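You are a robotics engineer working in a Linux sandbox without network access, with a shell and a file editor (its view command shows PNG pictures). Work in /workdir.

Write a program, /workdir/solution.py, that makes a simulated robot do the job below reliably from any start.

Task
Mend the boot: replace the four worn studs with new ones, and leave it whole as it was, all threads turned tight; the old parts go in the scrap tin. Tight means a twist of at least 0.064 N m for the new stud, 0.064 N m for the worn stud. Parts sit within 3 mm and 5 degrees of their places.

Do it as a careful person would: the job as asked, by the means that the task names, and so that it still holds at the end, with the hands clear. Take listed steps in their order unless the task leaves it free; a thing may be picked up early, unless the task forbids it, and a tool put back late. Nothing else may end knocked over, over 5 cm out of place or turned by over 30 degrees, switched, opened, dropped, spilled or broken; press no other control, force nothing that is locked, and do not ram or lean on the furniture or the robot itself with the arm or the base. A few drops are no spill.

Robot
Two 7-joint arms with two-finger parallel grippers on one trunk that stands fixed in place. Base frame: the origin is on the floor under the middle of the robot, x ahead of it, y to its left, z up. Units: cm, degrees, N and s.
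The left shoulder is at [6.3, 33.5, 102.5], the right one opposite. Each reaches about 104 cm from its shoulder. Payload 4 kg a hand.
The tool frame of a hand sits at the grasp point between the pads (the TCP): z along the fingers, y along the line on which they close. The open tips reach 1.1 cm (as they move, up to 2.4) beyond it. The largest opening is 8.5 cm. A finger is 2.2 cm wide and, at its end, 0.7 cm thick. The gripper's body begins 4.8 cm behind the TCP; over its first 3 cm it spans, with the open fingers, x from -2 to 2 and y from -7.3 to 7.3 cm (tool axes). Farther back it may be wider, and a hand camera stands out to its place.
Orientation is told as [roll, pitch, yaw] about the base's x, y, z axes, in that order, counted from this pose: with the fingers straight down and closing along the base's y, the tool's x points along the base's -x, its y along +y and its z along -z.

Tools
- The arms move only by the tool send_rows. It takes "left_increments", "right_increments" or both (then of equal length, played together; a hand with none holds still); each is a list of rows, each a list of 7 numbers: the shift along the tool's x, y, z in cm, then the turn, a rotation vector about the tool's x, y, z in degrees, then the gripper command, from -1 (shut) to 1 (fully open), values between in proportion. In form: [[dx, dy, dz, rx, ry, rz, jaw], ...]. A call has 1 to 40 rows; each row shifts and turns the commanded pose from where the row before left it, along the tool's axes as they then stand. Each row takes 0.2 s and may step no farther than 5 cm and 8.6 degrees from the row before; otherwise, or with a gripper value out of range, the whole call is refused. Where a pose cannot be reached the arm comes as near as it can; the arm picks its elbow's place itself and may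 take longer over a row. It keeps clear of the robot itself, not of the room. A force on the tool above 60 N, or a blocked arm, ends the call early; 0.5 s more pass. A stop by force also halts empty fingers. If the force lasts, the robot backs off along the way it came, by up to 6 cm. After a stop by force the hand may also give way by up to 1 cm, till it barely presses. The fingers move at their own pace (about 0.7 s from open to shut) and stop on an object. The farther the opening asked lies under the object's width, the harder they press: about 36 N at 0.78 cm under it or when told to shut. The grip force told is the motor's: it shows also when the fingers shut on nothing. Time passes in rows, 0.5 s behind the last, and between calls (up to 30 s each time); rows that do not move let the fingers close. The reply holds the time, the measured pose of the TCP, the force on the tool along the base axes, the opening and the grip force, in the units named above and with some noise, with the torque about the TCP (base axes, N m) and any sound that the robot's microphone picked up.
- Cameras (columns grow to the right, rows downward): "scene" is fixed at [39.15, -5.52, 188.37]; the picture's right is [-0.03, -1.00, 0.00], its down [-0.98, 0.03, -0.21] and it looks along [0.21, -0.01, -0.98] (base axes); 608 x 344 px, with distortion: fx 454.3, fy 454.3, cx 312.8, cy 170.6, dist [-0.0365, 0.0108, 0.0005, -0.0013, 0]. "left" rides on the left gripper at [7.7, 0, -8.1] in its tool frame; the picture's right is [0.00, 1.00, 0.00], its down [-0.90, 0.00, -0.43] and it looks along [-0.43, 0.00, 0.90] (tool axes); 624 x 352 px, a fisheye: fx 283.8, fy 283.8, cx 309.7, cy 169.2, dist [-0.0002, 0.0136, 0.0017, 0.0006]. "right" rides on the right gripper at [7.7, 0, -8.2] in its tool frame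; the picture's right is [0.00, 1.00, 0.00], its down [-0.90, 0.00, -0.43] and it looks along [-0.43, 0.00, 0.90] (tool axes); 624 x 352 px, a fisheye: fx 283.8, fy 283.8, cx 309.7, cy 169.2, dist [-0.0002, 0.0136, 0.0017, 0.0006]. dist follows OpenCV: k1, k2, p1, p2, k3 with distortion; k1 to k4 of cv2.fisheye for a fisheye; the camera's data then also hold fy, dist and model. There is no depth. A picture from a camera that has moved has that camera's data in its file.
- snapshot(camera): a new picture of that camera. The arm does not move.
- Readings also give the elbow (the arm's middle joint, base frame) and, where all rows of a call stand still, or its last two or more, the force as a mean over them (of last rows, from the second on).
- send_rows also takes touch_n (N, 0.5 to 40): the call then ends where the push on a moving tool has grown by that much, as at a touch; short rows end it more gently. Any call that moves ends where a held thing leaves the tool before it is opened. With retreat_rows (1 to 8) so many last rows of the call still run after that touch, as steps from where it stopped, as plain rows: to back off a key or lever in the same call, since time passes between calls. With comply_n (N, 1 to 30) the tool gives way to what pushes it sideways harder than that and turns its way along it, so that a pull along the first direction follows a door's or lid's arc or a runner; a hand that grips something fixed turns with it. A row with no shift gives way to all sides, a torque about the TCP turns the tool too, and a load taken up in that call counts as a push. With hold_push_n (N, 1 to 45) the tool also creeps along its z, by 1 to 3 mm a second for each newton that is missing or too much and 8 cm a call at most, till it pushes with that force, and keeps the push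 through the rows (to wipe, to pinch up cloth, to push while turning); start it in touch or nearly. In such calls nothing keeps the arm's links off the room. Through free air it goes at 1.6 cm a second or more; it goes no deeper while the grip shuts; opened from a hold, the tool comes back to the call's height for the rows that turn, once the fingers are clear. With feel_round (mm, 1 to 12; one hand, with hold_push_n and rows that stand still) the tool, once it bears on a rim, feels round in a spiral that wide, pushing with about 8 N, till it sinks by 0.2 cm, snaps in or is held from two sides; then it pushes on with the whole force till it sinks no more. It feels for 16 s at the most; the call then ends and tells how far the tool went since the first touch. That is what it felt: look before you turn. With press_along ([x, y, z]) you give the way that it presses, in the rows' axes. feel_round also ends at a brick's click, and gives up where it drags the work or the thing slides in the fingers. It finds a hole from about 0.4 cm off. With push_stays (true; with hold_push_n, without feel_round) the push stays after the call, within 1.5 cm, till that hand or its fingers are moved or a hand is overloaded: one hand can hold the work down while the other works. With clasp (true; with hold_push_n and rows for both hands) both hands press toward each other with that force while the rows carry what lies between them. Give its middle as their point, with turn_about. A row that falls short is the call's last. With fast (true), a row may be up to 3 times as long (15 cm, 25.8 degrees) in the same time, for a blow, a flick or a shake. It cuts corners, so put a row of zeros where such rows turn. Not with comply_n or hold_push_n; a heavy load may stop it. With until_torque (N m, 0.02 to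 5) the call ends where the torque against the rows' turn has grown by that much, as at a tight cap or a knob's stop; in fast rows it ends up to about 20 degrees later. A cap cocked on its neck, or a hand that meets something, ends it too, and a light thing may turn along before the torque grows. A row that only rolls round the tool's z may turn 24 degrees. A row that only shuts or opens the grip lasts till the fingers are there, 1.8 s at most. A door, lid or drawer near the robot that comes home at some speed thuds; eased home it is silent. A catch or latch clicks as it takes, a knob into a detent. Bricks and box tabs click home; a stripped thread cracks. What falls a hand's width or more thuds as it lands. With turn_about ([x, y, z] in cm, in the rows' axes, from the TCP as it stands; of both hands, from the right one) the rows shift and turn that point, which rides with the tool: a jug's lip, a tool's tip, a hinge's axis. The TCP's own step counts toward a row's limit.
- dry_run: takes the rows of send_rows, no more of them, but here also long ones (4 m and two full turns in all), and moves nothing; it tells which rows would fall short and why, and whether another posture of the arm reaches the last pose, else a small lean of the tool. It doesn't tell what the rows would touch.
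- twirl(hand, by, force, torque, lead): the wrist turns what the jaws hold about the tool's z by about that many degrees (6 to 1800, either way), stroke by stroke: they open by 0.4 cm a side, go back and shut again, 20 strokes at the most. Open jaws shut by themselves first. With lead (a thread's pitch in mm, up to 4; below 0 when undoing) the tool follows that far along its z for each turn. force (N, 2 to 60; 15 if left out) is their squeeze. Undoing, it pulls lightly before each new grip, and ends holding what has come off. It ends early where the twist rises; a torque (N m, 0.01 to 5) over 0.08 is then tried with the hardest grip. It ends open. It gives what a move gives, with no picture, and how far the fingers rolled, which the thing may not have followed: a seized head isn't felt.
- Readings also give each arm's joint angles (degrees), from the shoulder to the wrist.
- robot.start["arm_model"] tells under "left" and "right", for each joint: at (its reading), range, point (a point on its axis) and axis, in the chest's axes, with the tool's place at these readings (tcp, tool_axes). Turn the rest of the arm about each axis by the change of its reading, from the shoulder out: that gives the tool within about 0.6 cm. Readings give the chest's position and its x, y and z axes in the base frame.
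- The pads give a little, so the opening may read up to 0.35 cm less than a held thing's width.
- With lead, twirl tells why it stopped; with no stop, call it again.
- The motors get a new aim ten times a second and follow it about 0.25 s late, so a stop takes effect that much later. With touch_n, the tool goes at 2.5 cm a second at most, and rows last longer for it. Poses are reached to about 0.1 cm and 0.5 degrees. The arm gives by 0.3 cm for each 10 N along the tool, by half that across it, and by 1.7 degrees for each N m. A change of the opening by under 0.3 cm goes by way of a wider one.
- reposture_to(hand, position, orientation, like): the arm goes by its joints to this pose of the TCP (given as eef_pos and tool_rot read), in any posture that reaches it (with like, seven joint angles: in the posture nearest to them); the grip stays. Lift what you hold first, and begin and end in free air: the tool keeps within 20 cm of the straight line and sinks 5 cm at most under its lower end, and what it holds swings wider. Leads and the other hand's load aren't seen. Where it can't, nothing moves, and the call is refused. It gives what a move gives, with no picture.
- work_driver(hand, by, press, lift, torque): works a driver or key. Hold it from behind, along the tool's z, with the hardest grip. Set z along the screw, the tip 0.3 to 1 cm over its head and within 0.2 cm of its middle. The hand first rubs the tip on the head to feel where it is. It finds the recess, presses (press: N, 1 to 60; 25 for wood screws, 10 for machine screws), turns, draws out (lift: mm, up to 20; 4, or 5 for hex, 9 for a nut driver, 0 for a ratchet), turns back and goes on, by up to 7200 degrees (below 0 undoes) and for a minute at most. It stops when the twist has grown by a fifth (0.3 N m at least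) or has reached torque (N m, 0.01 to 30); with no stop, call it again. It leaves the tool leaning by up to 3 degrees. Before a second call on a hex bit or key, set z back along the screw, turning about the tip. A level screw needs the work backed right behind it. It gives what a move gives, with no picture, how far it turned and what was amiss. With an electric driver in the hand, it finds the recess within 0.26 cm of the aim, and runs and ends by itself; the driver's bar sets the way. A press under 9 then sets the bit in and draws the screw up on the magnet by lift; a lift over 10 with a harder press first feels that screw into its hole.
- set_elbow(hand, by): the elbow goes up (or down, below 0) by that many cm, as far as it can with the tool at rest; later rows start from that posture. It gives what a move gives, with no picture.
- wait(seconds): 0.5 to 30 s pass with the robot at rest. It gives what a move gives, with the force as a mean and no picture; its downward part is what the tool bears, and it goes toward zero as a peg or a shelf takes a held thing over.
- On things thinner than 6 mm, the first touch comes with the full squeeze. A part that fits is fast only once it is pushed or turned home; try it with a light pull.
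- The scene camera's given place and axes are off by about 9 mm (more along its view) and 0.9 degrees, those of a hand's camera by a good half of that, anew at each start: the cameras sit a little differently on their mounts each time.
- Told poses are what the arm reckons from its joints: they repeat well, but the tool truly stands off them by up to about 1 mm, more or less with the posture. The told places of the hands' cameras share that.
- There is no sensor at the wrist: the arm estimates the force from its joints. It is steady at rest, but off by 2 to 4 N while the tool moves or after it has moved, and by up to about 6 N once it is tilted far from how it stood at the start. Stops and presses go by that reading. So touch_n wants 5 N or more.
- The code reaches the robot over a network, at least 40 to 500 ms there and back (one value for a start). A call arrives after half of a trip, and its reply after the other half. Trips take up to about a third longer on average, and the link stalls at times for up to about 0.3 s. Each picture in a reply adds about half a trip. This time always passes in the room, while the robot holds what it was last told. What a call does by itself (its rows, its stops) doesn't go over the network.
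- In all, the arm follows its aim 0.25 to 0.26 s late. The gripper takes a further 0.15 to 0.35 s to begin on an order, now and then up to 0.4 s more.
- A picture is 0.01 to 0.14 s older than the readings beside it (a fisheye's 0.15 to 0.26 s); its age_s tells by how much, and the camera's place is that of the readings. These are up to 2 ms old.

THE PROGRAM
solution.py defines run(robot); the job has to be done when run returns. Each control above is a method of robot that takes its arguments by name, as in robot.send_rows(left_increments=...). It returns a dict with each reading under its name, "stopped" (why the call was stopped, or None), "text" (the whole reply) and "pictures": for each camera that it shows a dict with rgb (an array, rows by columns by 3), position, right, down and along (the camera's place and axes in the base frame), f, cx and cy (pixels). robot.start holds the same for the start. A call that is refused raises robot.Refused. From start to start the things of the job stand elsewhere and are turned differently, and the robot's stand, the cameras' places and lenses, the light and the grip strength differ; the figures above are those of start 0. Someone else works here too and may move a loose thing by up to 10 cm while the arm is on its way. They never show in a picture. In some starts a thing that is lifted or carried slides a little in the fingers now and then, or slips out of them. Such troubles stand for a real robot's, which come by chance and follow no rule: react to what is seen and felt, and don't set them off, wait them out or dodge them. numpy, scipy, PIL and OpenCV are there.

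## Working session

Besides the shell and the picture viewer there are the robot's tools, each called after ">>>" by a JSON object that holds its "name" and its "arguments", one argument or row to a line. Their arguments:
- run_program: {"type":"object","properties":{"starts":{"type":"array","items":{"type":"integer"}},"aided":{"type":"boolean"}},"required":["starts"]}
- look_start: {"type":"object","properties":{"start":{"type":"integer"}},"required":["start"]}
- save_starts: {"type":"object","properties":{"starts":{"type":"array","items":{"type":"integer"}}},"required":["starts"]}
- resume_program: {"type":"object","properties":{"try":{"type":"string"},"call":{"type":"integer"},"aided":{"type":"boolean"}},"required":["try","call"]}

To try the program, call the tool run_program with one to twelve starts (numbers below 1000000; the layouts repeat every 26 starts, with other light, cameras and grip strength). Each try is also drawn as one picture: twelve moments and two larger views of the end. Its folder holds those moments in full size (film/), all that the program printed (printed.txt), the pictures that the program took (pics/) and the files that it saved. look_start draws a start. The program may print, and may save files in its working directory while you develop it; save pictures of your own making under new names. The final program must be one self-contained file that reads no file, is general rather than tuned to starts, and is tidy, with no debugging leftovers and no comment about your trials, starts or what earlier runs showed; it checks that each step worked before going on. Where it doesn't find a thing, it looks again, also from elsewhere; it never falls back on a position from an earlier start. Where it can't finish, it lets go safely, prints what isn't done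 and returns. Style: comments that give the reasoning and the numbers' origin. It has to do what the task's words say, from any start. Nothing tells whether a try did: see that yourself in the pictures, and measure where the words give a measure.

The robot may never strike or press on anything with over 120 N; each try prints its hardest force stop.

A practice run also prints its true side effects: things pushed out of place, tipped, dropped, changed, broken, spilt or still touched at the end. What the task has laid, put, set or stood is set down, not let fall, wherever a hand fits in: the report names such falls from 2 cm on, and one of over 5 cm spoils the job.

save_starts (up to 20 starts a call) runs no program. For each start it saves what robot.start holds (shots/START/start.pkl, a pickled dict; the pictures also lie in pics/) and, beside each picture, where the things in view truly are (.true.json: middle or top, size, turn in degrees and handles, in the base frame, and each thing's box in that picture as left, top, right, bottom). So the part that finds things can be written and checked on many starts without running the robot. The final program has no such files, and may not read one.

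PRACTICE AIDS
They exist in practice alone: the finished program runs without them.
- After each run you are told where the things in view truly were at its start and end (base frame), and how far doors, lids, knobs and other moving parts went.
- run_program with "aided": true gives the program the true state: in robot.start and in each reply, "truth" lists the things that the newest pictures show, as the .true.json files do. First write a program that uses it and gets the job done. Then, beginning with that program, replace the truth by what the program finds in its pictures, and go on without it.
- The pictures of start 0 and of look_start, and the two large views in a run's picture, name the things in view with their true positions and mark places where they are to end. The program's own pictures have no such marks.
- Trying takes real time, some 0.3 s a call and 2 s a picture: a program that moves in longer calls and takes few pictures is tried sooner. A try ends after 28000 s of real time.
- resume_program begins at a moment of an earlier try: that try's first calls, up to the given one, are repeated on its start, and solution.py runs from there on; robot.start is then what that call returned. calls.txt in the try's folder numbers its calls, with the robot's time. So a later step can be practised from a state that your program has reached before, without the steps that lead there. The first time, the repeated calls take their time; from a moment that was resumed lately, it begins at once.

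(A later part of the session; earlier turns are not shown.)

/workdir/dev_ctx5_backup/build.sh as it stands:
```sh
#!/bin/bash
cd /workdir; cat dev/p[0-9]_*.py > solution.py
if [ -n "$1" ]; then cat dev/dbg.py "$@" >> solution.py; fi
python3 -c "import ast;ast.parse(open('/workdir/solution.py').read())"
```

>>> {"name": "run_program", "arguments": {
  "starts": [59,20,22,18,24,63,29,30,13,5,21,8],
  "aided": true
}}

```text
start 59: the program crashed; ended at 580 s after 314 calls; force stops 0; side effects: dauber black was pushed out of place; stud worn1 was dropped, not set down; picture: runs/016_start59/film.png
truly, at the start (base frame, cm): new stud middle [61.0, 44.4, 76.3], turned 14.0 degrees; new stud middle [45.2, 27.4, 76.3], turned -143.0 degrees; new stud middle [50.8, 52.4, 76.3], turned -82.0 degrees; new stud middle [27.6, 45.8, 76.3], turned -170.0 degrees; new stud middle [28.3, 56.6, 91.4], turned -45.0 degrees; new stud middle [31.1, 59.4, 91.4], turned -45.0 degrees; worn stud middle [37.0, 46.8, 91.0], turned -45.0 degrees; worn stud middle [40.9, 50.7, 91.0], turned -45.0 degrees; worn stud middle [41.0, 42.9, 91.0], turned -45.0 degrees; worn stud middle [44.5, 46.4, 91.0], turned -45.0 degrees; scrap tin top [18.4, 65.2, 75.4], turned -49.0 degrees; rugby boot middle [37.3, 50.3, 85.9], turned -45.0 degrees; iron boot jack middle [36.0, 51.6, 82.0], turned -45.0 degrees
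truly, at the end (base frame, cm): new stud middle [62.0, 21.1, 76.3], turned -143.0 degrees; new stud middle [45.2, 27.4, 76.3], turned -143.0 degrees; new stud middle [50.8, 52.4, 76.3], turned -82.0 degrees; new stud middle [27.6, 45.8, 76.3], turned -170.0 degrees; new stud middle [27.9, 56.4, 91.4], turned -44.0 degrees; new stud middle [30.7, 59.3, 91.4], turned -44.0 degrees; worn stud middle [18.6, 65.5, 76.2], turned -11.0 degrees; worn stud middle [37.1, 58.9, 77.4], turned -161.0 degrees; worn stud middle [40.9, 42.9, 91.0], turned -44.0 degrees; worn stud middle [44.3, 46.5, 91.0], turned -44.0 degrees; scrap tin top [18.4, 65.2, 75.4], turned -49.0 degrees; rugby boot middle [37.0, 50.3, 85.9], turned -44.0 degrees; black polish dauber middle [12.8, 61.3, 79.0], turned 74.0 degrees; scrap tin middle [18.4, 65.2, 76.4], turned -49.0 degrees; iron boot jack middle [36.0, 51.6, 82.0], turned -45.0 degrees
Removing: injected
Removing: injected
Fitting: injected
Traceback (most recent call last):
  File "solution.py", line 1887, in run
    job.persist("Fitting", job.fit, 0)
    ~~~~~~~~~~~^^^^^^^^^^^^^^^^^^^^^^^
  File "solution.py", line 1774, in persist
    step(*arguments)
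    ~~~~^^^^^^^^^^^^
  File "solution.py", line 1729, in fit
    strokes, seat = grasp or self.insert(index)
                             ~~~~~~~~~~~^^^^^^^
  File "solution.py", line 1640, in insert
    log_held(self, self.robot.view, strokes)  #dbg
    ~~~~~~~~^^^^^^^^^^^^^^^^^^^^^^^^^^^^^^^^
  File "solution.py", line 1850, in log_held
    R = view.tool; m0 = view.tip - DEPTH * R[:, 2]; P = Patch(view, m0 + 0.4 * UP); t = time.time()
                                                        ~~~~~^^^^^^^^^^^^^^^^^^^^^
TypeError: Patch.__init__() missing 1 required positional argument: 'reach'

start 20: the program crashed; ended at 982 s after 499 calls; force stops 0; side effects: stud worn1 on the floor; dauber white was pushed out of place; stud worn1 was dropped, not set down; picture: runs/016_start20/film.png
truly, at the start (base frame, cm): new stud middle [68.1, -34.6, 76.3], turned -31.0 degrees; new stud middle [57.4, -39.2, 76.3], turned 26.0 degrees; new stud middle [67.2, -41.0, 76.3], turned 167.0 degrees; new stud middle [49.6, -33.6, 76.3], turned -156.0 degrees; new stud middle [60.0, 5.0, 91.4], turned -90.0 degrees; new stud middle [64.0, 5.0, 91.4], turned -90.0 degrees; worn stud middle [59.2, -8.1, 91.0], turned -90.0 degrees; worn stud middle [64.8, -8.1, 91.0], turned -90.0 degrees; worn stud middle [59.3, -13.7, 91.0], turned -90.0 degrees; worn stud middle [64.3, -13.7, 91.0], turned -90.0 degrees; scrap tin top [63.0, 18.1, 75.4], turned -82.0 degrees; rugby boot middle [61.9, -5.8, 85.9], turned -90.0 degrees; stud block middle [60.5, -30.0, 75.9], turned -90.0 degrees
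truly, at the end (base frame, cm): new stud middle [50.2, -43.7, 76.3], turned 84.0 degrees; new stud middle [57.4, -39.2, 76.3], turned 26.0 degrees; new stud middle [67.2, -41.0, 76.3], turned 167.0 degrees; new stud middle [49.6, -33.6, 76.3], turned -156.0 degrees; new stud middle [59.5, 4.8, 91.4], turned -88.0 degrees; new stud middle [63.5, 5.0, 91.4], turned -88.0 degrees; worn stud middle [59.6, -13.9, 91.0], turned -88.0 degrees; worn stud middle [64.6, -13.7, 91.0], turned -88.0 degrees
Removing: injected
Removing: injected
Removing: no worn stud is there
Removing: no worn stud is there
Fitting: injected
Traceback (most recent call last):
  File "solution.py", line 1887, in run
    job.persist("Fitting", job.fit, 0)
    ~~~~~~~~~~~^^^^^^^^^^^^^^^^^^^^^^^
  File "solution.py", line 1774, in persist
    step(*arguments)
    ~~~~^^^^^^^^^^^^
  File "solution.py", line 1729, in fit
    strokes, seat = grasp or self.insert(index)
                             ~~~~~~~~~~~^^^^^^^
  File "solution.py", line 1640, in insert
    log_held(self, self.robot.view, strokes)  #dbg
    ~~~~~~~~^^^^^^^^^^^^^^^^^^^^^^^^^^^^^^^^
  File "solution.py", line 1850, in log_held
    R = view.tool; m0 = view.tip - DEPTH * R[:, 2]; P = Patch(view, m0 + 0.4 * UP); t = time.time()
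                                                        ~~~~~^^^^^^^^^^^^^^^^^^^^^
TypeError: Patch.__init__() missing 1 required positional argument: 'reach'

start 22: the program crashed; ended at 675 s after 356 calls; force stops 0; side effects: dauber white was pushed out of place; stud worn1 is still touched; stud worn1 was dropped, not set down; picture: runs/016_start22/film.png
truly, at the start (base frame, cm): new stud middle [51.4, -17.6, 76.3], turned -18.0 degrees; new stud middle [58.7, -44.6, 76.3], turned -103.0 degrees; new stud middle [53.0, -29.3, 76.3], turned -149.0 degrees; new stud middle [73.5, -16.1, 76.3], turned -88.0 degrees; new stud middle [60.0, 0.0, 91.4], turned -90.0 degrees; new stud middle [64.0, 0.0, 91.4], turned -90.0 degrees; worn stud middle [59.2, -13.1, 91.0], turned -90.0 degrees; worn stud middle [64.8, -13.1, 91.0], turned -90.0 degrees; worn stud middle [59.3, -18.7, 91.0], turned -90.0 degrees; worn stud middle [64.3, -18.7, 91.0], turned -90.0 degrees; scrap tin top [57.9, 13.6, 75.4], turned -95.0 degrees; rugby boot middle [61.9, -10.8, 85.9], turned -90.0 degrees; stud block middle [60.5, -35.0, 75.9], turned -90.0 degrees; iron boot jack middle [62.0, -9.0, 82.0], turned -90.0 degrees
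truly, at the end (base frame, cm): new stud middle [51.4, -17.6, 76.3], turned -18.0 degrees; new stud middle [58.7, -44.6, 76.3], turned -103.0 degrees; new stud middle [58.7, -54.9, 76.3], turned 84.0 degrees; new stud middle [73.0, -29.3, 75.8], turned 85.0 degrees; new stud middle [59.6, 0.0, 91.4], turned -89.0 degrees; new stud middle [63.6, 0.1, 91.4], turned -89.0 degrees; worn stud middle [58.6, 14.5, 76.2], turned -84.0 degrees; worn stud middle [9.4, 2.6, 14.9], turned 83.0 degrees; worn stud middle [59.3, -18.7, 91.0], turned -89.0 degrees; worn stud middle [64.3, -18.6, 91.0], turned -89.0 degrees; scrap tin top [58.5, 14.3, 75.4], turned -96.0 degrees
Removing: injected
Removing: injected
Removing: the right hand did not get there (stopped in row 5 (right hand): the force on the tool changed by as much as was asked; the commanded pose now lies on the row's line, as far along as the tool got)
Fitting: injected
Traceback (most recent call last):
  File "solution.py", line 1887, in run
    job.persist("Fitting", job.fit, 0)
    ~~~~~~~~~~~^^^^^^^^^^^^^^^^^^^^^^^
  File "solution.py", line 1774, in persist
    step(*arguments)
    ~~~~^^^^^^^^^^^^
  File "solution.py", line 1729, in fit
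    strokes, seat = grasp or self.insert(index)
                             ~~~~~~~~~~~^^^^^^^
  File "solution.py", line 1640, in insert
    log_held(self, self.robot.view, strokes)  #dbg
    ~~~~~~~~^^^^^^^^^^^^^^^^^^^^^^^^^^^^^^^^
  File "solution.py", line 1850, in log_held
    R = view.tool; m0 = view.tip - DEPTH * R[:, 2]; P = Patch(view, m0 + 0.4 * UP); t = time.time()
                                                        ~~~~~^^^^^^^^^^^^^^^^^^^^^
TypeError: Patch.__init__() missing 1 required positional argument: 'reach'

start 18: the program crashed; ended at 952 s after 540 calls; force stops 0; side effects: dauber white was pushed out of place; stud worn1 was dropped, not set down; picture: runs/016_start18/film.png
truly, at the start (base frame, cm): new stud middle [59.4, 43.7, 76.3], turned -90.0 degrees; new stud middle [42.8, 29.8, 76.3], turned 150.0 degrees; new stud middle [55.8, 47.7, 76.3], turned -142.0 degrees; new stud middle [63.4, 41.7, 76.3], turned -128.0 degrees; new stud middle [35.3, 49.5, 91.4], turned -45.0 degrees; new stud middle [38.2, 52.3, 91.4], turned -45.0 degrees; worn stud middle [44.0, 39.7, 91.0], turned -45.0 degrees; worn stud middle [48.0, 43.6, 91.0], turned -45.0 degrees; worn stud middle [48.1, 35.8, 91.0], turned -45.0 degrees; worn stud middle [51.6, 39.3, 91.0], turned -45.0 degrees; scrap tin top [28.5, 60.3, 75.4], turned -48.0 degrees; rugby boot middle [44.3, 43.3, 85.9], turned -45.0 degrees; iron boot jack middle [43.1, 44.5, 82.0], turned -45.0 degrees; canvas white lid middle [52.3, 60.8, 76.4], turned -60.0 degrees; black polish lid middle [60.1, 54.4, 76.4], turned -35.0 degrees; canvas white tin middle [52.3, 60.8, 75.8], turned -60.0 degrees
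truly, at the end (base frame, cm): new stud middle [59.4, 43.7, 76.3], turned -90.0 degrees; new stud middle [42.8, 29.8, 76.3], turned 150.0 degrees; new stud middle [55.8, 47.7, 76.3], turned -142.0 degrees; new stud middle [63.4, 41.7, 76.3], turned -128.0 degrees; new stud middle [35.1, 49.1, 91.4], turned -43.0 degrees; new stud middle [37.8, 52.0, 91.4], turned -43.0 degrees; worn stud middle [48.4, 35.9, 91.0], turned -43.0 degrees; worn stud middle [51.8, 39.6, 91.0], turned -43.0 degrees; scrap tin middle [28.5, 60.3, 76.4], turned -48.0 degrees; rugby boot middle [44.4, 43.2, 85.9], turned -43.0 degrees
et there (stopped in row 11 (left hand): the force on the tool changed by as much as was asked; the commanded pose now lies on the row's line, as far along as the tool got)
Removing: the left hand did not get there (stopped in row 10 (left hand): the force on the tool changed by as much as was asked; the commanded pose now lies on the row's line, as far along as the tool got)
Removing: the left hand did not get there (stopped in row 5 (left hand): the force on the tool changed by as much as was asked; the commanded pose now lies on the row's line, as far along as the tool got)
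Removing: the left hand did not get there (stopped in row 5 (left hand): the force on the tool changed by as much as was asked; the commanded pose now lies on the row's line, as far along as the tool got)
Removing: the left hand did not get there (stopped in row 5 (left hand): the force on the tool changed by as much as was asked; the commanded pose now lies on the row's line, as far along as the tool got)
Removing: no way to the stud is clear
Removing: the left hand did not get there (stopped in row 5 (left hand): the force on the tool changed by as much as was asked; the commanded pose now lies on the row's line, as far along as the tool got)
Removing: the left hand did not get there (stopped in row 5 (left hand): the force on the tool changed by as much as was asked; the commanded pose now lies on the row's line, as far along as the tool got)
Traceback (most recent call last):
  File "solution.py", line 1887, in run
    job.persist("Fitting", job.fit, 0)
    ~~~~~~~~~~~^^^^^^^^^^^^^^^^^^^^^^^
  File "solution.py", line 1774, in persist
    step(*arguments)
    ~~~~^^^^^^^^^^^^
  File "solution.py", line 1729, in fit
    strokes, seat = grasp or self.insert(index)
                             ~~~~~~~~~~~^^^^^^^
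  File "solution.py", line 1634, in insert
    strokes = self.fetch(index)
  File "solution.py", line 1877, in fetch
    s = fetch0(self, index)
  File "solution.py", line 1495, in fetch
    self.survey()
    ~~~~~~~~~~~^^
  File "solution.py", line 1345, in survey
    self.back_off()
    ~~~~~~~~~~~~~^^
  File "solution.py", line 1247, in back_off
    tip, axes = self.arm.aim
                ^^^^^^^^^^^^
AttributeError: 'NoneType' object has no attribute 'aim'

start 24: the program ran to its end; ended at 1424 s after 823 calls; force stops 0; side effects: dauber white on the floor; dauber white was pushed out of place; dauber white was dropped, not set down; picture: runs/016_start24/film.png
truly, at the start (base frame, cm): new stud middle [65.9, 45.1, 76.3], turned 14.0 degrees; new stud middle [68.5, 33.9, 76.3], turned -61.0 degrees; new stud middle [74.6, 17.5, 76.3], turned 75.0 degrees; new stud middle [80.0, 21.0, 76.3], turned 100.0 degrees; new stud middle [42.4, 49.5, 91.4], turned -45.0 degrees; new stud middle [45.2, 52.4, 91.4], turned -45.0 degrees; worn stud middle [51.1, 39.7, 91.0], turned -45.0 degrees; worn stud middle [55.1, 43.7, 91.0], turned -45.0 degrees; worn stud middle [55.1, 35.8, 91.0], turned -45.0 degrees; worn stud middle [58.7, 39.3, 91.0], turned -45.0 degrees; scrap tin top [31.3, 57.6, 75.4], turned -47.0 degrees; rugby boot middle [51.4, 43.3, 85.9], turned -45.0 degrees; iron boot jack middle [50.2, 44.6, 82.0], turned -45.0 degrees
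truly, at the end (base frame, cm): new stud middle [52.8, 24.8, 76.3], turned -158.0 degrees; new stud middle [83.4, -6.4, 75.8], turned -127.0 degrees; new stud middle [74.6, 17.5, 76.3], turned 75.0 degrees; new stud middle [80.0, 21.0, 76.3], turned 100.0 degrees; new stud middle [42.4, 48.9, 91.4], turned -43.0 degrees; new stud middle [45.1, 51.8, 91.4], turned -43.0 degrees; worn stud middle [51.4, 39.4, 91.2], turned -26.0 degrees; worn stud middle [29.4, 56.5, 76.3], turned -109.0 degrees; worn stud middle [55.6, 35.7, 91.0], turned -43.0 degrees; worn stud middle [59.0, 39.3, 91.0], turned -43.0 degrees; scrap tin top [31.3, 57.6, 75.4], turned -47.0 degrees; scrap tin middle [31.3, 57.6, 76.4], turned -47.0 degrees
Removing: injected
Removing: the left hand did not get there (stopped in row 5 (left hand): the held thing left the tool; the commanded pose is now the measured one)
Removing: the left hand did not get there (stopped in row 5 (left hand): the held thing left the tool; the commanded pose is now the measured one)
Removing: the left hand did not get there (stopped in row 5 (left hand): the held thing left the tool; the commanded pose is now the measured one)
Removing: the left hand did not get there (stopped in row 5 (left hand): the held thing left the tool; the commanded pose is now the measured one)
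Removing: injected
Fitting: injected
Fitting: there is no stud between the fingers
Fitting: the socket was not seen empty
Fitting: no loose stud is there
Fitting: the left hand did not get there (out of reach)
Fitting: the socket was not seen empty
Fitting: the left hand did not get there (out of reach)
Fitting: there is no stud between the fingers
Fitting: no loose stud is there
Fitting: the left hand did not get there (out of reach)

start 63: the program crashed; ended at 964 s after 504 calls; force stops 0; side effects: stud worn1 on the floor; dauber white was pushed out of place; stud worn1 was dropped, not set down; picture: runs/016_start63/film.png
truly, at the start (base frame, cm): new stud middle [71.3, -20.6, 76.3], turned 6.0 degrees; new stud middle [70.5, -15.1, 76.3], turned -43.0 degrees; new stud middle [71.6, -5.7, 76.3], turned -68.0 degrees; new stud middle [51.4, -7.3, 76.3], turned 120.0 degrees; new stud middle [60.0, 20.0, 91.4], turned -90.0 degrees; new stud middle [64.0, 20.0, 91.4], turned -90.0 degrees; worn stud middle [59.2, 6.9, 91.0], turned -90.0 degrees; worn stud middle [64.8, 6.9, 91.0], turned -90.0 degrees; worn stud middle [59.3, 1.3, 91.0], turned -90.0 degrees; worn stud middle [64.3, 1.3, 91.0], turned -90.0 degrees; scrap tin top [64.0, 33.7, 75.4], turned -88.0 degrees; rugby boot middle [61.9, 9.2, 85.9], turned -90.0 degrees; stud block middle [60.5, -15.0, 75.9], turned -90.0 degrees; iron boot jack middle [62.0, 11.0, 82.0], turned -90.0 degrees
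truly, at the end (base frame, cm): new stud middle [71.3, -20.6, 76.3], turned 6.0 degrees; new stud middle [58.9, -28.8, 76.3], turned -165.0 degrees; new stud middle [64.9, -3.9, 75.8], turned -1.0 degrees; new stud middle [51.4, -7.3, 76.3], turned 120.0 degrees; new stud middle [59.5, 19.7, 91.4], turned -88.0 degrees; new stud middle [63.5, 19.9, 91.4], turned -88.0 degrees; worn stud middle [61.6, 34.3, 76.2], turned -78.0 degrees; worn stud middle [14.9, 22.4, 0.8], turned 34.0 degrees; worn stud middle [59.6, 1.0, 91.0], turned -88.0 degrees; worn stud middle [64.6, 1.2, 91.0], turned -88.0 degrees
Removing: injected
Removing: injected
Removing: no worn stud is there
Removing: the left hand did not get there (stopped in row 10 (left hand): the force on the tool changed by as much as was asked; the commanded pose now lies on the row's line, as far along as the tool got)
Removing: no loose stud is there
Removing: no loose stud is there
Fitting: injected
Traceback (most recent call last):
  File "solution.py", line 1887, in run
    job.persist("Fitting", job.fit, 0)
    ~~~~~~~~~~~^^^^^^^^^^^^^^^^^^^^^^^
  File "solution.py", line 1774, in persist
    step(*arguments)
    ~~~~^^^^^^^^^^^^
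  File "solution.py", line 1729, in fit
    strokes, seat = grasp or self.insert(index)
                             ~~~~~~~~~~~^^^^^^^
  File "solution.py", line 1640, in insert
    log_held(self, self.robot.view, strokes)  #dbg
    ~~~~~~~~^^^^^^^^^^^^^^^^^^^^^^^^^^^^^^^^
  File "solution.py", line 1850, in log_held
    R = view.tool; m0 = view.tip - DEPTH * R[:, 2]; P = Patch(view, m0 + 0.4 * UP); t = time.time()
                                                        ~~~~~^^^^^^^^^^^^^^^^^^^^^
TypeError: Patch.__init__() missing 1 required positional argument: 'reach'

start 29: the program crashed; ended at 1103 s after 492 calls; force stops 0; side effects: stud1 on the floor; dauber white was pushed out of place; stud worn1 was dropped, not set down; picture: runs/016_start29/film.png
truly, at the start (base frame, cm): new stud middle [61.0, -46.9, 76.3], turned -86.0 degrees; new stud middle [77.7, -18.1, 76.3], turned 47.0 degrees; new stud middle [77.7, -35.3, 76.3], turned 62.0 degrees; new stud middle [74.7, -26.6, 76.3], turned 111.0 degrees; new stud middle [65.0, 0.0, 91.4], turned -90.0 degrees; new stud middle [69.0, 0.0, 91.4], turned -90.0 degrees; worn stud middle [64.2, -13.1, 91.0], turned -90.0 degrees; worn stud middle [69.8, -13.1, 91.0], turned -90.0 degrees; worn stud middle [64.3, -18.7, 91.0], turned -90.0 degrees; worn stud middle [69.3, -18.7, 91.0], turned -90.0 degrees; scrap tin top [64.8, 14.3, 75.4], turned -90.0 degrees
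truly, at the end (base frame, cm): new stud middle [61.0, -46.9, 76.3], turned -86.0 degrees; new stud middle [34.5, -82.5, 0.8], turned 130.0 degrees; new stud middle [63.8, -55.0, 76.3], turned 73.0 degrees; new stud middle [74.7, -26.6, 76.3], turned 111.0 degrees; new stud middle [64.6, -0.3, 91.4], turned -88.0 degrees; new stud middle [68.6, -0.2, 91.4], turned -88.0 degrees; worn stud middle [62.7, 14.3, 76.2], turned -41.0 degrees; worn stud middle [25.3, 65.0, 0.8], turned -111.0 degrees; worn stud middle [64.6, -19.1, 91.0], turned -88.0 degrees; worn stud middle [69.6, -18.9, 91.0], turned -88.0 degrees
Removing: injected
Removing: injected
Removing: the right hand did not get there (stopped in row 10 (right hand): the force on the tool changed by as much as was asked; the commanded pose now lies on the row's line, as far along as the tool got)
Fitting: injected
Traceback (most recent call last):
  File "solution.py", line 1887, in run
    job.persist("Fitting", job.fit, 0)
    ~~~~~~~~~~~^^^^^^^^^^^^^^^^^^^^^^^
  File "solution.py", line 1774, in persist
    step(*arguments)
    ~~~~^^^^^^^^^^^^
  File "solution.py", line 1729, in fit
    strokes, seat = grasp or self.insert(index)
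                             ~~~~~~~~~~~^^^^^^^
  File "solution.py", line 1640, in insert
    log_held(self, self.robot.view, strokes)  #dbg
    ~~~~~~~~^^^^^^^^^^^^^^^^^^^^^^^^^^^^^^^^
  File "solution.py", line 1850, in log_held
    R = view.tool; m0 = view.tip - DEPTH * R[:, 2]; P = Patch(view, m0 + 0.4 * UP); t = time.time()
                                                        ~~~~~^^^^^^^^^^^^^^^^^^^^^
TypeError: Patch.__init__() missing 1 required positional argument: 'reach'

start 30: the program crashed; ended at 1220 s after 644 calls; force stops 0; side effects: stud worn1 on the floor; dauber white was pushed out of place; stud worn1 was dropped, not set down; picture: runs/016_start30/film.png
truly, at the start (base frame, cm): new stud middle [54.9, -7.0, 76.3], turned -117.0 degrees; new stud middle [56.3, -37.0, 76.3], turned 41.0 degrees; new stud middle [57.1, -32.6, 76.3], turned 110.0 degrees; new stud middle [75.6, -38.6, 76.3], turned 61.0 degrees; new stud middle [65.0, 0.0, 91.4], turned -90.0 degrees; new stud middle [69.0, 0.0, 91.4], turned -90.0 degrees; worn stud middle [64.2, -13.1, 91.0], turned -90.0 degrees; worn stud middle [69.8, -13.1, 91.0], turned -90.0 degrees; worn stud middle [64.3, -18.7, 91.0], turned -90.0 degrees; worn stud middle [69.3, -18.7, 91.0], turned -90.0 degrees; scrap tin top [67.3, 14.2, 75.4], turned -90.0 degrees; rugby boot middle [66.9, -10.8, 85.9], turned -90.0 degrees; scrap tin middle [67.3, 14.2, 76.4], turned -90.0 degrees; iron boot jack middle [67.0, -9.0, 82.0], turned -90.0 degrees
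truly, at the end (base frame, cm): new stud middle [54.9, -7.0, 76.3], turned -117.0 degrees; new stud middle [56.3, -37.0, 76.3], turned 41.0 degrees; new stud middle [57.1, -32.6, 76.3], turned 110.0 degrees; new stud middle [75.6, -38.6, 76.3], turned 61.0 degrees; new stud middle [64.6, -0.4, 91.4], turned -87.0 degrees; new stud middle [68.5, -0.2, 91.4], turned -87.0 degrees; worn stud middle [67.5, 14.1, 76.2], turned -82.0 degrees; worn stud middle [135.8, 108.3, 0.8], turned -171.0 degrees; worn stud middle [64.8, -19.1, 91.0], turned -87.0 degrees; worn stud middle [69.7, -18.9, 91.0], turned -87.0 degrees; scrap tin top [67.3, 14.2, 75.4], turned -90.0 degrees
Removing: injected
Removing: injected
Removing: the right hand did not get there (stopped in row 10 (right hand): the force on the tool changed by as much as was asked; the commanded pose now lies on the row's line, as far along as the tool got)
Removing: the scrap tin was not found
Removing: the scrap tin was not found
Removing: the scrap tin was not found
Removing: the right hand did not get there (out of reach)
Removing: there is no stud between the fingers
Removing: there is no stud between the fingers
Removing: there is no stud between the fingers
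Removing: there is no stud between the fingers
Traceback (most recent call last):
  File "solution.py", line 1887, in run
    job.persist("Fitting", job.fit, 0)
    ~~~~~~~~~~~^^^^^^^^^^^^^^^^^^^^^^^
  File "solution.py", line 1774, in persist
    step(*arguments)
    ~~~~^^^^^^^^^^^^
  File "solution.py", line 1729, in fit
    strokes, seat = grasp or self.insert(index)
                             ~~~~~~~~~~~^^^^^^^
  File "solution.py", line 1634, in insert
    strokes = self.fetch(index)
  File "solution.py", line 1877, in fetch
    s = fetch0(self, index)
  File "solution.py", line 1495, in fetch
    self.survey()
    ~~~~~~~~~~~^^
  File "solution.py", line 1345, in survey
    self.back_off()
    ~~~~~~~~~~~~~^^
  File "solution.py", line 1247, in back_off
    tip, axes = self.arm.aim
                ^^^^^^^^^^^^
AttributeError: 'NoneType' object has no attribute 'aim'

start 13: the program crashed; ended at 836 s after 355 calls; force stops 0; side effects: stud1 on the floor; picture: runs/016_start13/film.png
truly, at the start (base frame, cm): new stud middle [44.5, 10.7, 76.3], turned -28.0 degrees; new stud middle [66.1, -2.1, 76.3], turned -178.0 degrees; new stud middle [58.0, -28.8, 76.3], turned 142.0 degrees; new stud middle [53.0, -30.1, 76.3], turned 144.0 degrees; new stud middle [55.0, 15.0, 91.4], turned -90.0 degrees; new stud middle [59.0, 15.0, 91.4], turned -90.0 degrees; worn stud middle [54.2, 1.9, 91.0], turned -90.0 degrees; worn stud middle [59.8, 1.9, 91.0], turned -90.0 degrees; worn stud middle [54.3, -3.7, 91.0], turned -90.0 degrees; worn stud middle [59.3, -3.7, 91.0], turned -90.0 degrees; scrap tin top [57.6, 27.9, 75.4], turned -85.0 degrees; rugby boot middle [56.9, 4.2, 85.9], turned -90.0 degrees; stud block middle [55.5, -20.0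, 75.9], turned -90.0 degrees; iron boot jack middle [57.0, 6.0, 82.0], turned -90.0 degrees
truly, at the end (base frame, cm): new stud middle [44.5, 10.7, 76.3], turned -28.0 degrees; new stud middle [30.9, 36.8, 0.8], turned -12.0 degrees; new stud middle [58.0, -28.8, 76.3], turned 142.0 degrees; new stud middle [54.1, -36.9, 76.3], turned 26.0 degrees; new stud middle [54.6, 14.8, 91.4], turned -88.0 degrees; new stud middle [58.6, 14.9, 91.4], turned -88.0 degrees; worn stud middle [56.3, 29.7, 76.2], turned -157.0 degrees; worn stud middle [54.5, -3.9, 91.0], turned -88.0 degrees; scrap tin top [57.6, 27.9, 75.4], turned -85.0 degrees
Removing: injected
Removing: injected
Fitting: injected
Traceback (most recent call last):
  File "solution.py", line 1887, in run
    job.persist("Fitting", job.fit, 0)
    ~~~~~~~~~~~^^^^^^^^^^^^^^^^^^^^^^^
  File "solution.py", line 1774, in persist
    step(*arguments)
    ~~~~^^^^^^^^^^^^
  File "solution.py", line 1729, in fit
    strokes, seat = grasp or self.insert(index)
                             ~~~~~~~~~~~^^^^^^^
  File "solution.py", line 1640, in insert
    log_held(self, self.robot.view, strokes)  #dbg
    ~~~~~~~~^^^^^^^^^^^^^^^^^^^^^^^^^^^^^^^^
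  File "solution.py", line 1850, in log_held
    R = view.tool; m0 = view.tip - DEPTH * R[:, 2]; P = Patch(view, m0 + 0.4 * UP); t = time.time()
                                                        ~~~~~^^^^^^^^^^^^^^^^^^^^^
TypeError: Patch.__init__() missing 1 required positional argument: 'reach'

start 5: the program crashed; ended at 1643 s after 723 calls; force stops 0; side effects: dauber black was pushed out of place; stud worn1 was dropped, not set down; picture: runs/016_start5/film.png
truly, at the start (base frame, cm): new stud middle [46.7, 14.5, 76.3], turned 131.0 degrees; new stud middle [61.0, -6.2, 76.3], turned -4.0 degrees; new stud middle [69.4, -5.1, 76.3], turned -127.0 degrees; new stud middle [53.7, -27.3, 76.3], turned 85.0 degrees; new stud middle [55.0, 20.0, 91.4], turned -90.0 degrees; new stud middle [59.0, 20.0, 91.4], turned -90.0 degrees; worn stud middle [54.2, 6.9, 91.0], turned -90.0 degrees; worn stud middle [59.8, 6.9, 91.0], turned -90.0 degrees; worn stud middle [54.3, 1.3, 91.0], turned -90.0 degrees; worn stud middle [59.3, 1.3, 91.0], turned -90.0 degrees; scrap tin top [55.0, 32.3, 75.4], turned -92.0 degrees; rugby boot middle [56.9, 9.2, 85.9], turned -90.0 degrees; stud block middle [55.5, -15.0, 75.9], turned -90.0 degrees; iron boot jack middle [57.0, 11.0, 82.0], turned -90.0 degrees; scrap tin middle [55.0, 32.3, 76.4], turned -92.0 degrees
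truly, at the end (base frame, cm): new stud middle [46.7, 14.5, 76.3], turned 131.0 degrees; new stud middle [53.8, -38.0, 76.3], turned -55.0 degrees; new stud middle [56.7, -4.0, 75.8], turned -177.0 degrees; new stud middle [53.7, -27.3, 76.3], turned 85.0 degrees; new stud middle [54.5, 19.8, 91.4], turned -87.0 degrees; new stud middle [58.5, 20.0, 91.4], turned -87.0 degrees; worn stud middle [52.8, 32.3, 76.2], turned -83.0 degrees; worn stud middle [62.5, 9.7, 77.4], turned 118.0 degrees; worn stud middle [54.7, 1.1, 91.0], turned -87.0 degrees; worn stud middle [59.7, 1.3, 91.0], turned -87.0 degrees; scrap tin top [55.1, 32.3, 75.4], turned -92.0 degrees
Removing: injected
Removing: injected
Removing: the left hand did not get there (stopped in row 5 (left hand): the force on the tool changed by as much as was asked; the commanded pose now lies on the row's line, as far along as the tool got)
Removing: no loose stud is there
Removing: there is no stud between the fingers
Removing: the left hand did not get there (out of reach)
Removing: the left hand did not get there (stopped in row 5 (left hand): the force on the tool changed by as much as was asked; the commanded pose now lies on the row's line, as far along as the tool got)
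Removing: no loose stud is there
Removing: the left hand did not get there (stopped in row 5 (left hand): the force on the tool changed by as much as was asked; the commanded pose now lies on the row's line, as far along as the tool got)
Fitting: injected
Fitting: there is no stud between the fingers
Fitting: there is no stud between the fingers
Traceback (most recent call last):
  File "solution.py", line 1887, in run
    job.persist("Fitting", job.fit, 0)
    ~~~~~~~~~~~^^^^^^^^^^^^^^^^^^^^^^^
  File "solution.py", line 1774, in persist
    step(*arguments)
    ~~~~^^^^^^^^^^^^
  File "solution.py", line 1729, in fit
    strokes, seat = grasp or self.insert(index)
                             ~~~~~~~~~~~^^^^^^^
  File "solution.py", line 1640, in insert
    log_held(self, self.robot.view, strokes)  #dbg
    ~~~~~~~~^^^^^^^^^^^^^^^^^^^^^^^^^^^^^^^^
  File "solution.py", line 1850, in log_held
    R = view.tool; m0 = view.tip - DEPTH * R[:, 2]; P = Patch(view, m0 + 0.4 * UP); t = time.time()
                                                        ~~~~~^^^^^^^^^^^^^^^^^^^^^
TypeError: Patch.__init__() missing 1 required positional argument: 'reach'

start 21: the program crashed; ended at 1180 s after 521 calls; force stops 0; side effects: dauber black on the floor; dauber black was pushed out of place; stud worn1 was dropped, not set down; dauber black was dropped, not set down; picture: runs/016_start21/film.png
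truly, at the start (base frame, cm): new stud middle [55.4, -0.1, 76.3], turned 57.0 degrees; new stud middle [79.6, -18.8, 76.3], turned -74.0 degrees; new stud middle [63.2, -36.9, 76.3], turned 112.0 degrees; new stud middle [54.7, -32.4, 76.3], turned -35.0 degrees; new stud middle [65.0, 10.0, 91.4], turned -90.0 degrees; new stud middle [69.0, 10.0, 91.4], turned -90.0 degrees; worn stud middle [64.2, -3.1, 91.0], turned -90.0 degrees; worn stud middle [69.8, -3.1, 91.0], turned -90.0 degrees; worn stud middle [64.3, -8.7, 91.0], turned -90.0 degrees; worn stud middle [69.3, -8.7, 91.0], turned -90.0 degrees; scrap tin top [62.1, 22.4, 75.4], turned -86.0 degrees; rugby boot middle [66.9, -0.8, 85.9], turned -90.0 degrees; scrap tin middle [62.1, 22.4, 76.4], turned -86.0 degrees; iron boot jack middle [67.0, 1.0, 82.0], turned -90.0 degrees
truly, at the end (base frame, cm): new stud middle [55.4, -0.1, 76.3], turned 57.0 degrees; new stud middle [79.6, -18.8, 76.3], turned -74.0 degrees; new stud middle [63.2, -36.9, 76.3], turned 112.0 degrees; new stud middle [54.7, -32.4, 76.3], turned -35.0 degrees; new stud middle [64.7, 9.8, 91.4], turned -89.0 degrees; new stud middle [68.7, 9.9, 91.4], turned -89.0 degrees; worn stud middle [60.3, 22.5, 76.3], turned -12.0 degrees; worn stud middle [64.3, -8.9, 91.0], turned -89.0 degrees; worn stud middle [69.3, -8.8, 91.0], turned -89.0 degrees; scrap tin top [62.1, 22.4, 75.4], turned -86.0 degrees
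Removing: injected
Removing: injected
Removing: no worn stud is there
Removing: there is no stud between the fingers
Removing: there is no stud between the fingers
Removing: no worn stud is there
Removing: no worn stud is there
Removing: no worn stud is there
Removing: no worn stud is there
Removing: no way to the stud is clear
Removing: no way to the stud is clear
Traceback (most recent call last):
  File "solution.py", line 1887, in run
    job.persist("Fitting", job.fit, 0)
    ~~~~~~~~~~~^^^^^^^^^^^^^^^^^^^^^^^
  File "solution.py", line 1774, in persist
    step(*arguments)
    ~~~~^^^^^^^^^^^^
  File "solution.py", line 1729, in fit
    strokes, seat = grasp or self.insert(index)
                             ~~~~~~~~~~~^^^^^^^
  File "solution.py", line 1634, in insert
    strokes = self.fetch(index)
  File "solution.py", line 1877, in fetch
    s = fetch0(self, index)
  File "solution.py", line 1495, in fetch
    self.survey()
    ~~~~~~~~~~~^^
  File "solution.py", line 1345, in survey
    self.back_off()
    ~~~~~~~~~~~~~^^
  File "solution.py", line 1247, in back_off
    tip, axes = self.arm.aim
                ^^^^^^^^^^^^
AttributeError: 'NoneType' object has no attribute 'aim'

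start 8: the program crashed; ended at 882 s after 465 calls; force stops 0; side effects: dauber black on the floor; stud worn1 on the floor; dauber black was pushed out of place; stud worn1 was dropped, not set down; dauber black was dropped, not set down; picture: runs/016_start8/film.png
truly, at the start (base frame, cm): new stud middle [77.0, -36.5, 76.3], turned -45.0 degrees; new stud middle [78.1, -25.6, 76.3], turned -154.0 degrees; new stud middle [72.4, -20.6, 76.3], turned 57.0 degrees; new stud middle [53.3, -13.8, 76.3], turned -142.0 degrees; new stud middle [65.0, 5.0, 91.4], turned -90.0 degrees; new stud middle [69.0, 5.0, 91.4], turned -90.0 degrees; worn stud middle [64.2, -8.1, 91.0], turned -90.0 degrees; worn stud middle [69.8, -8.1, 91.0], turned -90.0 degrees; worn stud middle [64.3, -13.7, 91.0], turned -90.0 degrees; worn stud middle [69.3, -13.7, 91.0], turned -90.0 degrees; scrap tin top [67.3, 18.6, 75.4], turned -84.0 degrees; rugby boot middle [66.9, -5.8, 85.9], turned -90.0 degrees; iron boot jack middle [67.0, -4.0, 82.0], turned -90.0 degrees; scrap tin middle [67.3, 18.6, 76.4], turned -84.0 degrees
truly, at the end (base frame, cm): new stud middle [77.0, -36.5, 76.3], turned -45.0 degrees; new stud middle [78.1, -25.6, 76.3], turned -154.0 degrees; new stud middle [72.4, -20.6, 76.3], turned 57.0 degrees; new stud middle [53.3, -13.8, 76.3], turned -142.0 degrees; new stud middle [64.6, 4.7, 91.4], turned -88.0 degrees; new stud middle [68.6, 4.9, 91.4], turned -88.0 degrees; worn stud middle [65.1, 18.2, 76.2], turned -109.0 degrees; worn stud middle [45.2, 13.1, 0.8], turned 119.0 degrees; worn stud middle [64.6, -14.0, 91.0], turned -88.0 degrees; worn stud middle [69.6, -13.8, 91.0], turned -88.0 degrees; scrap tin top [67.3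, 18.6, 75.4], turned -84.0 degrees
Removing: injected
Removing: injected
Removing: the right hand did not get there (stopped in row 6 (right hand): the force on the tool changed by as much as was asked; the commanded pose now lies on the row's line, as far along as the tool got)
Removing: the right hand did not get there (stopped in row 7 (right hand): the force on the tool changed by as much as was asked; the commanded pose now lies on the row's line, as far along as the tool got)
Removing: there is no stud between the fingers
Removing: the right hand did not get there (stopped in row 7 (right hand): the force on the tool changed by as much as was asked; the commanded pose now lies on the row's line, as far along as the tool got)
Removing: there is no stud between the fingers
Removing: the right hand did not get there (out of reach)
Removing: no loose stud is there
Removing: the right hand did not get there (out of reach)
Removing: the right hand did not get there (out of reach)
Traceback (most recent call last):
  File "solution.py", line 1887, in run
    job.persist("Fitting", job.fit, 0)
    ~~~~~~~~~~~^^^^^^^^^^^^^^^^^^^^^^^
  File "solution.py", line 1774, in persist
    step(*arguments)
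    ~~~~^^^^^^^^^^^^
  File "solution.py", line 1729, in fit
    strokes, seat = grasp or self.insert(index)
                             ~~~~~~~~~~~^^^^^^^
  File "solution.py", line 1634, in insert
    strokes = self.fetch(index)
  File "solution.py", line 1877, in fetch
    s = fetch0(self, index)
  File "solution.py", line 1495, in fetch
    self.survey()
    ~~~~~~~~~~~^^
  File "solution.py", line 1345, in survey
    self.back_off()
    ~~~~~~~~~~~~~^^
  File "solution.py", line 1247, in back_off
    tip, axes = self.arm.aim
                ^^^^^^^^^^^^
AttributeError: 'NoneType' object has no attribute 'aim'
```

```bash
cd /workdir; ls; ls dev; wc -l dev/p*.py dev/*.py; cat dev/build.sh; ls runs | tail -30
```

```text
dev
dev_ctx5_backup
dev_ctx6_backup
montage.py
pics
runs
shots
solution.py
start0
view
base.py
build.sh
cal0.py
cal1.py
crops.py
dbg.py
e1.py
e10.py
e11.py
e2.py
e3.py
e4.py
e5.py
e6.py
e7.py
e8.py
e9.py
lay.py
lay2.py
lib.py
mont.py
p0_head.py
p1_geo.py
p2_arm.py
p3_see.py
p4_stud.py
p5_bench.py
p6_plan.py
p7_job.py
t1.py
t_bench.py
t_cost.py
t_crop.py
t_ex.py
t_follow.py
t_height.py
t_inject.py
t_mc.py
t_plan.py
t_prof.py
t_raised.py
t_seen.py
t_sole.py
t_sur.py
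t_sur2.py
    31 dev/p0_head.py
   131 dev/p1_geo.py
   192 dev/p2_arm.py
   143 dev/p3_see.py
   182 dev/p4_stud.py
   287 dev/p5_bench.py
   226 dev/p6_plan.py
   623 dev/p7_job.py
    62 dev/base.py
    47 dev/cal0.py
    36 dev/cal1.py
    16 dev/crops.py
    40 dev/dbg.py
    18 dev/e1.py
    24 dev/e10.py
     8 dev/e11.py
    23 dev/e2.py
    28 dev/e3.py
    23 dev/e4.py
    30 dev/e5.py
    25 dev/e6.py
    48 dev/e7.py
    25 dev/e8.py
    70 dev/e9.py
    14 dev/lay.py
    20 dev/lay2.py
    34 dev/lib.py
    16 dev/mont.py
    31 dev/p0_head.py
   131 dev/p1_geo.py
   192 dev/p2_arm.py
   143 dev/p3_see.py
   182 dev/p4_stud.py
   287 dev/p5_bench.py
   226 dev/p6_plan.py
   623 dev/p7_job.py
    13 dev/t1.py
    28 dev/t_bench.py
    21 dev/t_cost.py
    14 dev/t_crop.py
    10 dev/t_ex.py
    16 dev/t_follow.py
    24 dev/t_height.py
    34 dev/t_inject.py
    23 dev/t_mc.py
    34 dev/t_plan.py
    28 dev/t_prof.py
    18 dev/t_raised.py
    28 dev/t_seen.py
    16 dev/t_sole.py
    21 dev/t_sur.py
    12 dev/t_sur2.py
  4577 total
#!/bin/bash
# build.sh final | dev [test.py]
cd /workdir
if [ "$1" = final ]; then cat dev/p[0-9]_*.py | grep -v '#dbg$' > solution.py
else cat dev/p[0-9]_*.py dev/dbg.py $2 > solution.py; fi
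python3 -c "import ast;ast.parse(open('/workdir/solution.py').read())"; python3 -m pyflakes solution.py 2>/dev/null | head
014_start52
014_start55
014_start60
014_start62
014_start65
014_start77
015_start29
015_start30
015_start32
015_start35
015_start40
015_start42
015_start43
015_start54
015_start59
015_start63
015_start75
015_start88
016_start13
016_start18
016_start20
016_start21
016_start22
016_start24
016_start29
016_start30
016_start5
016_start59
016_start63
016_start8
```

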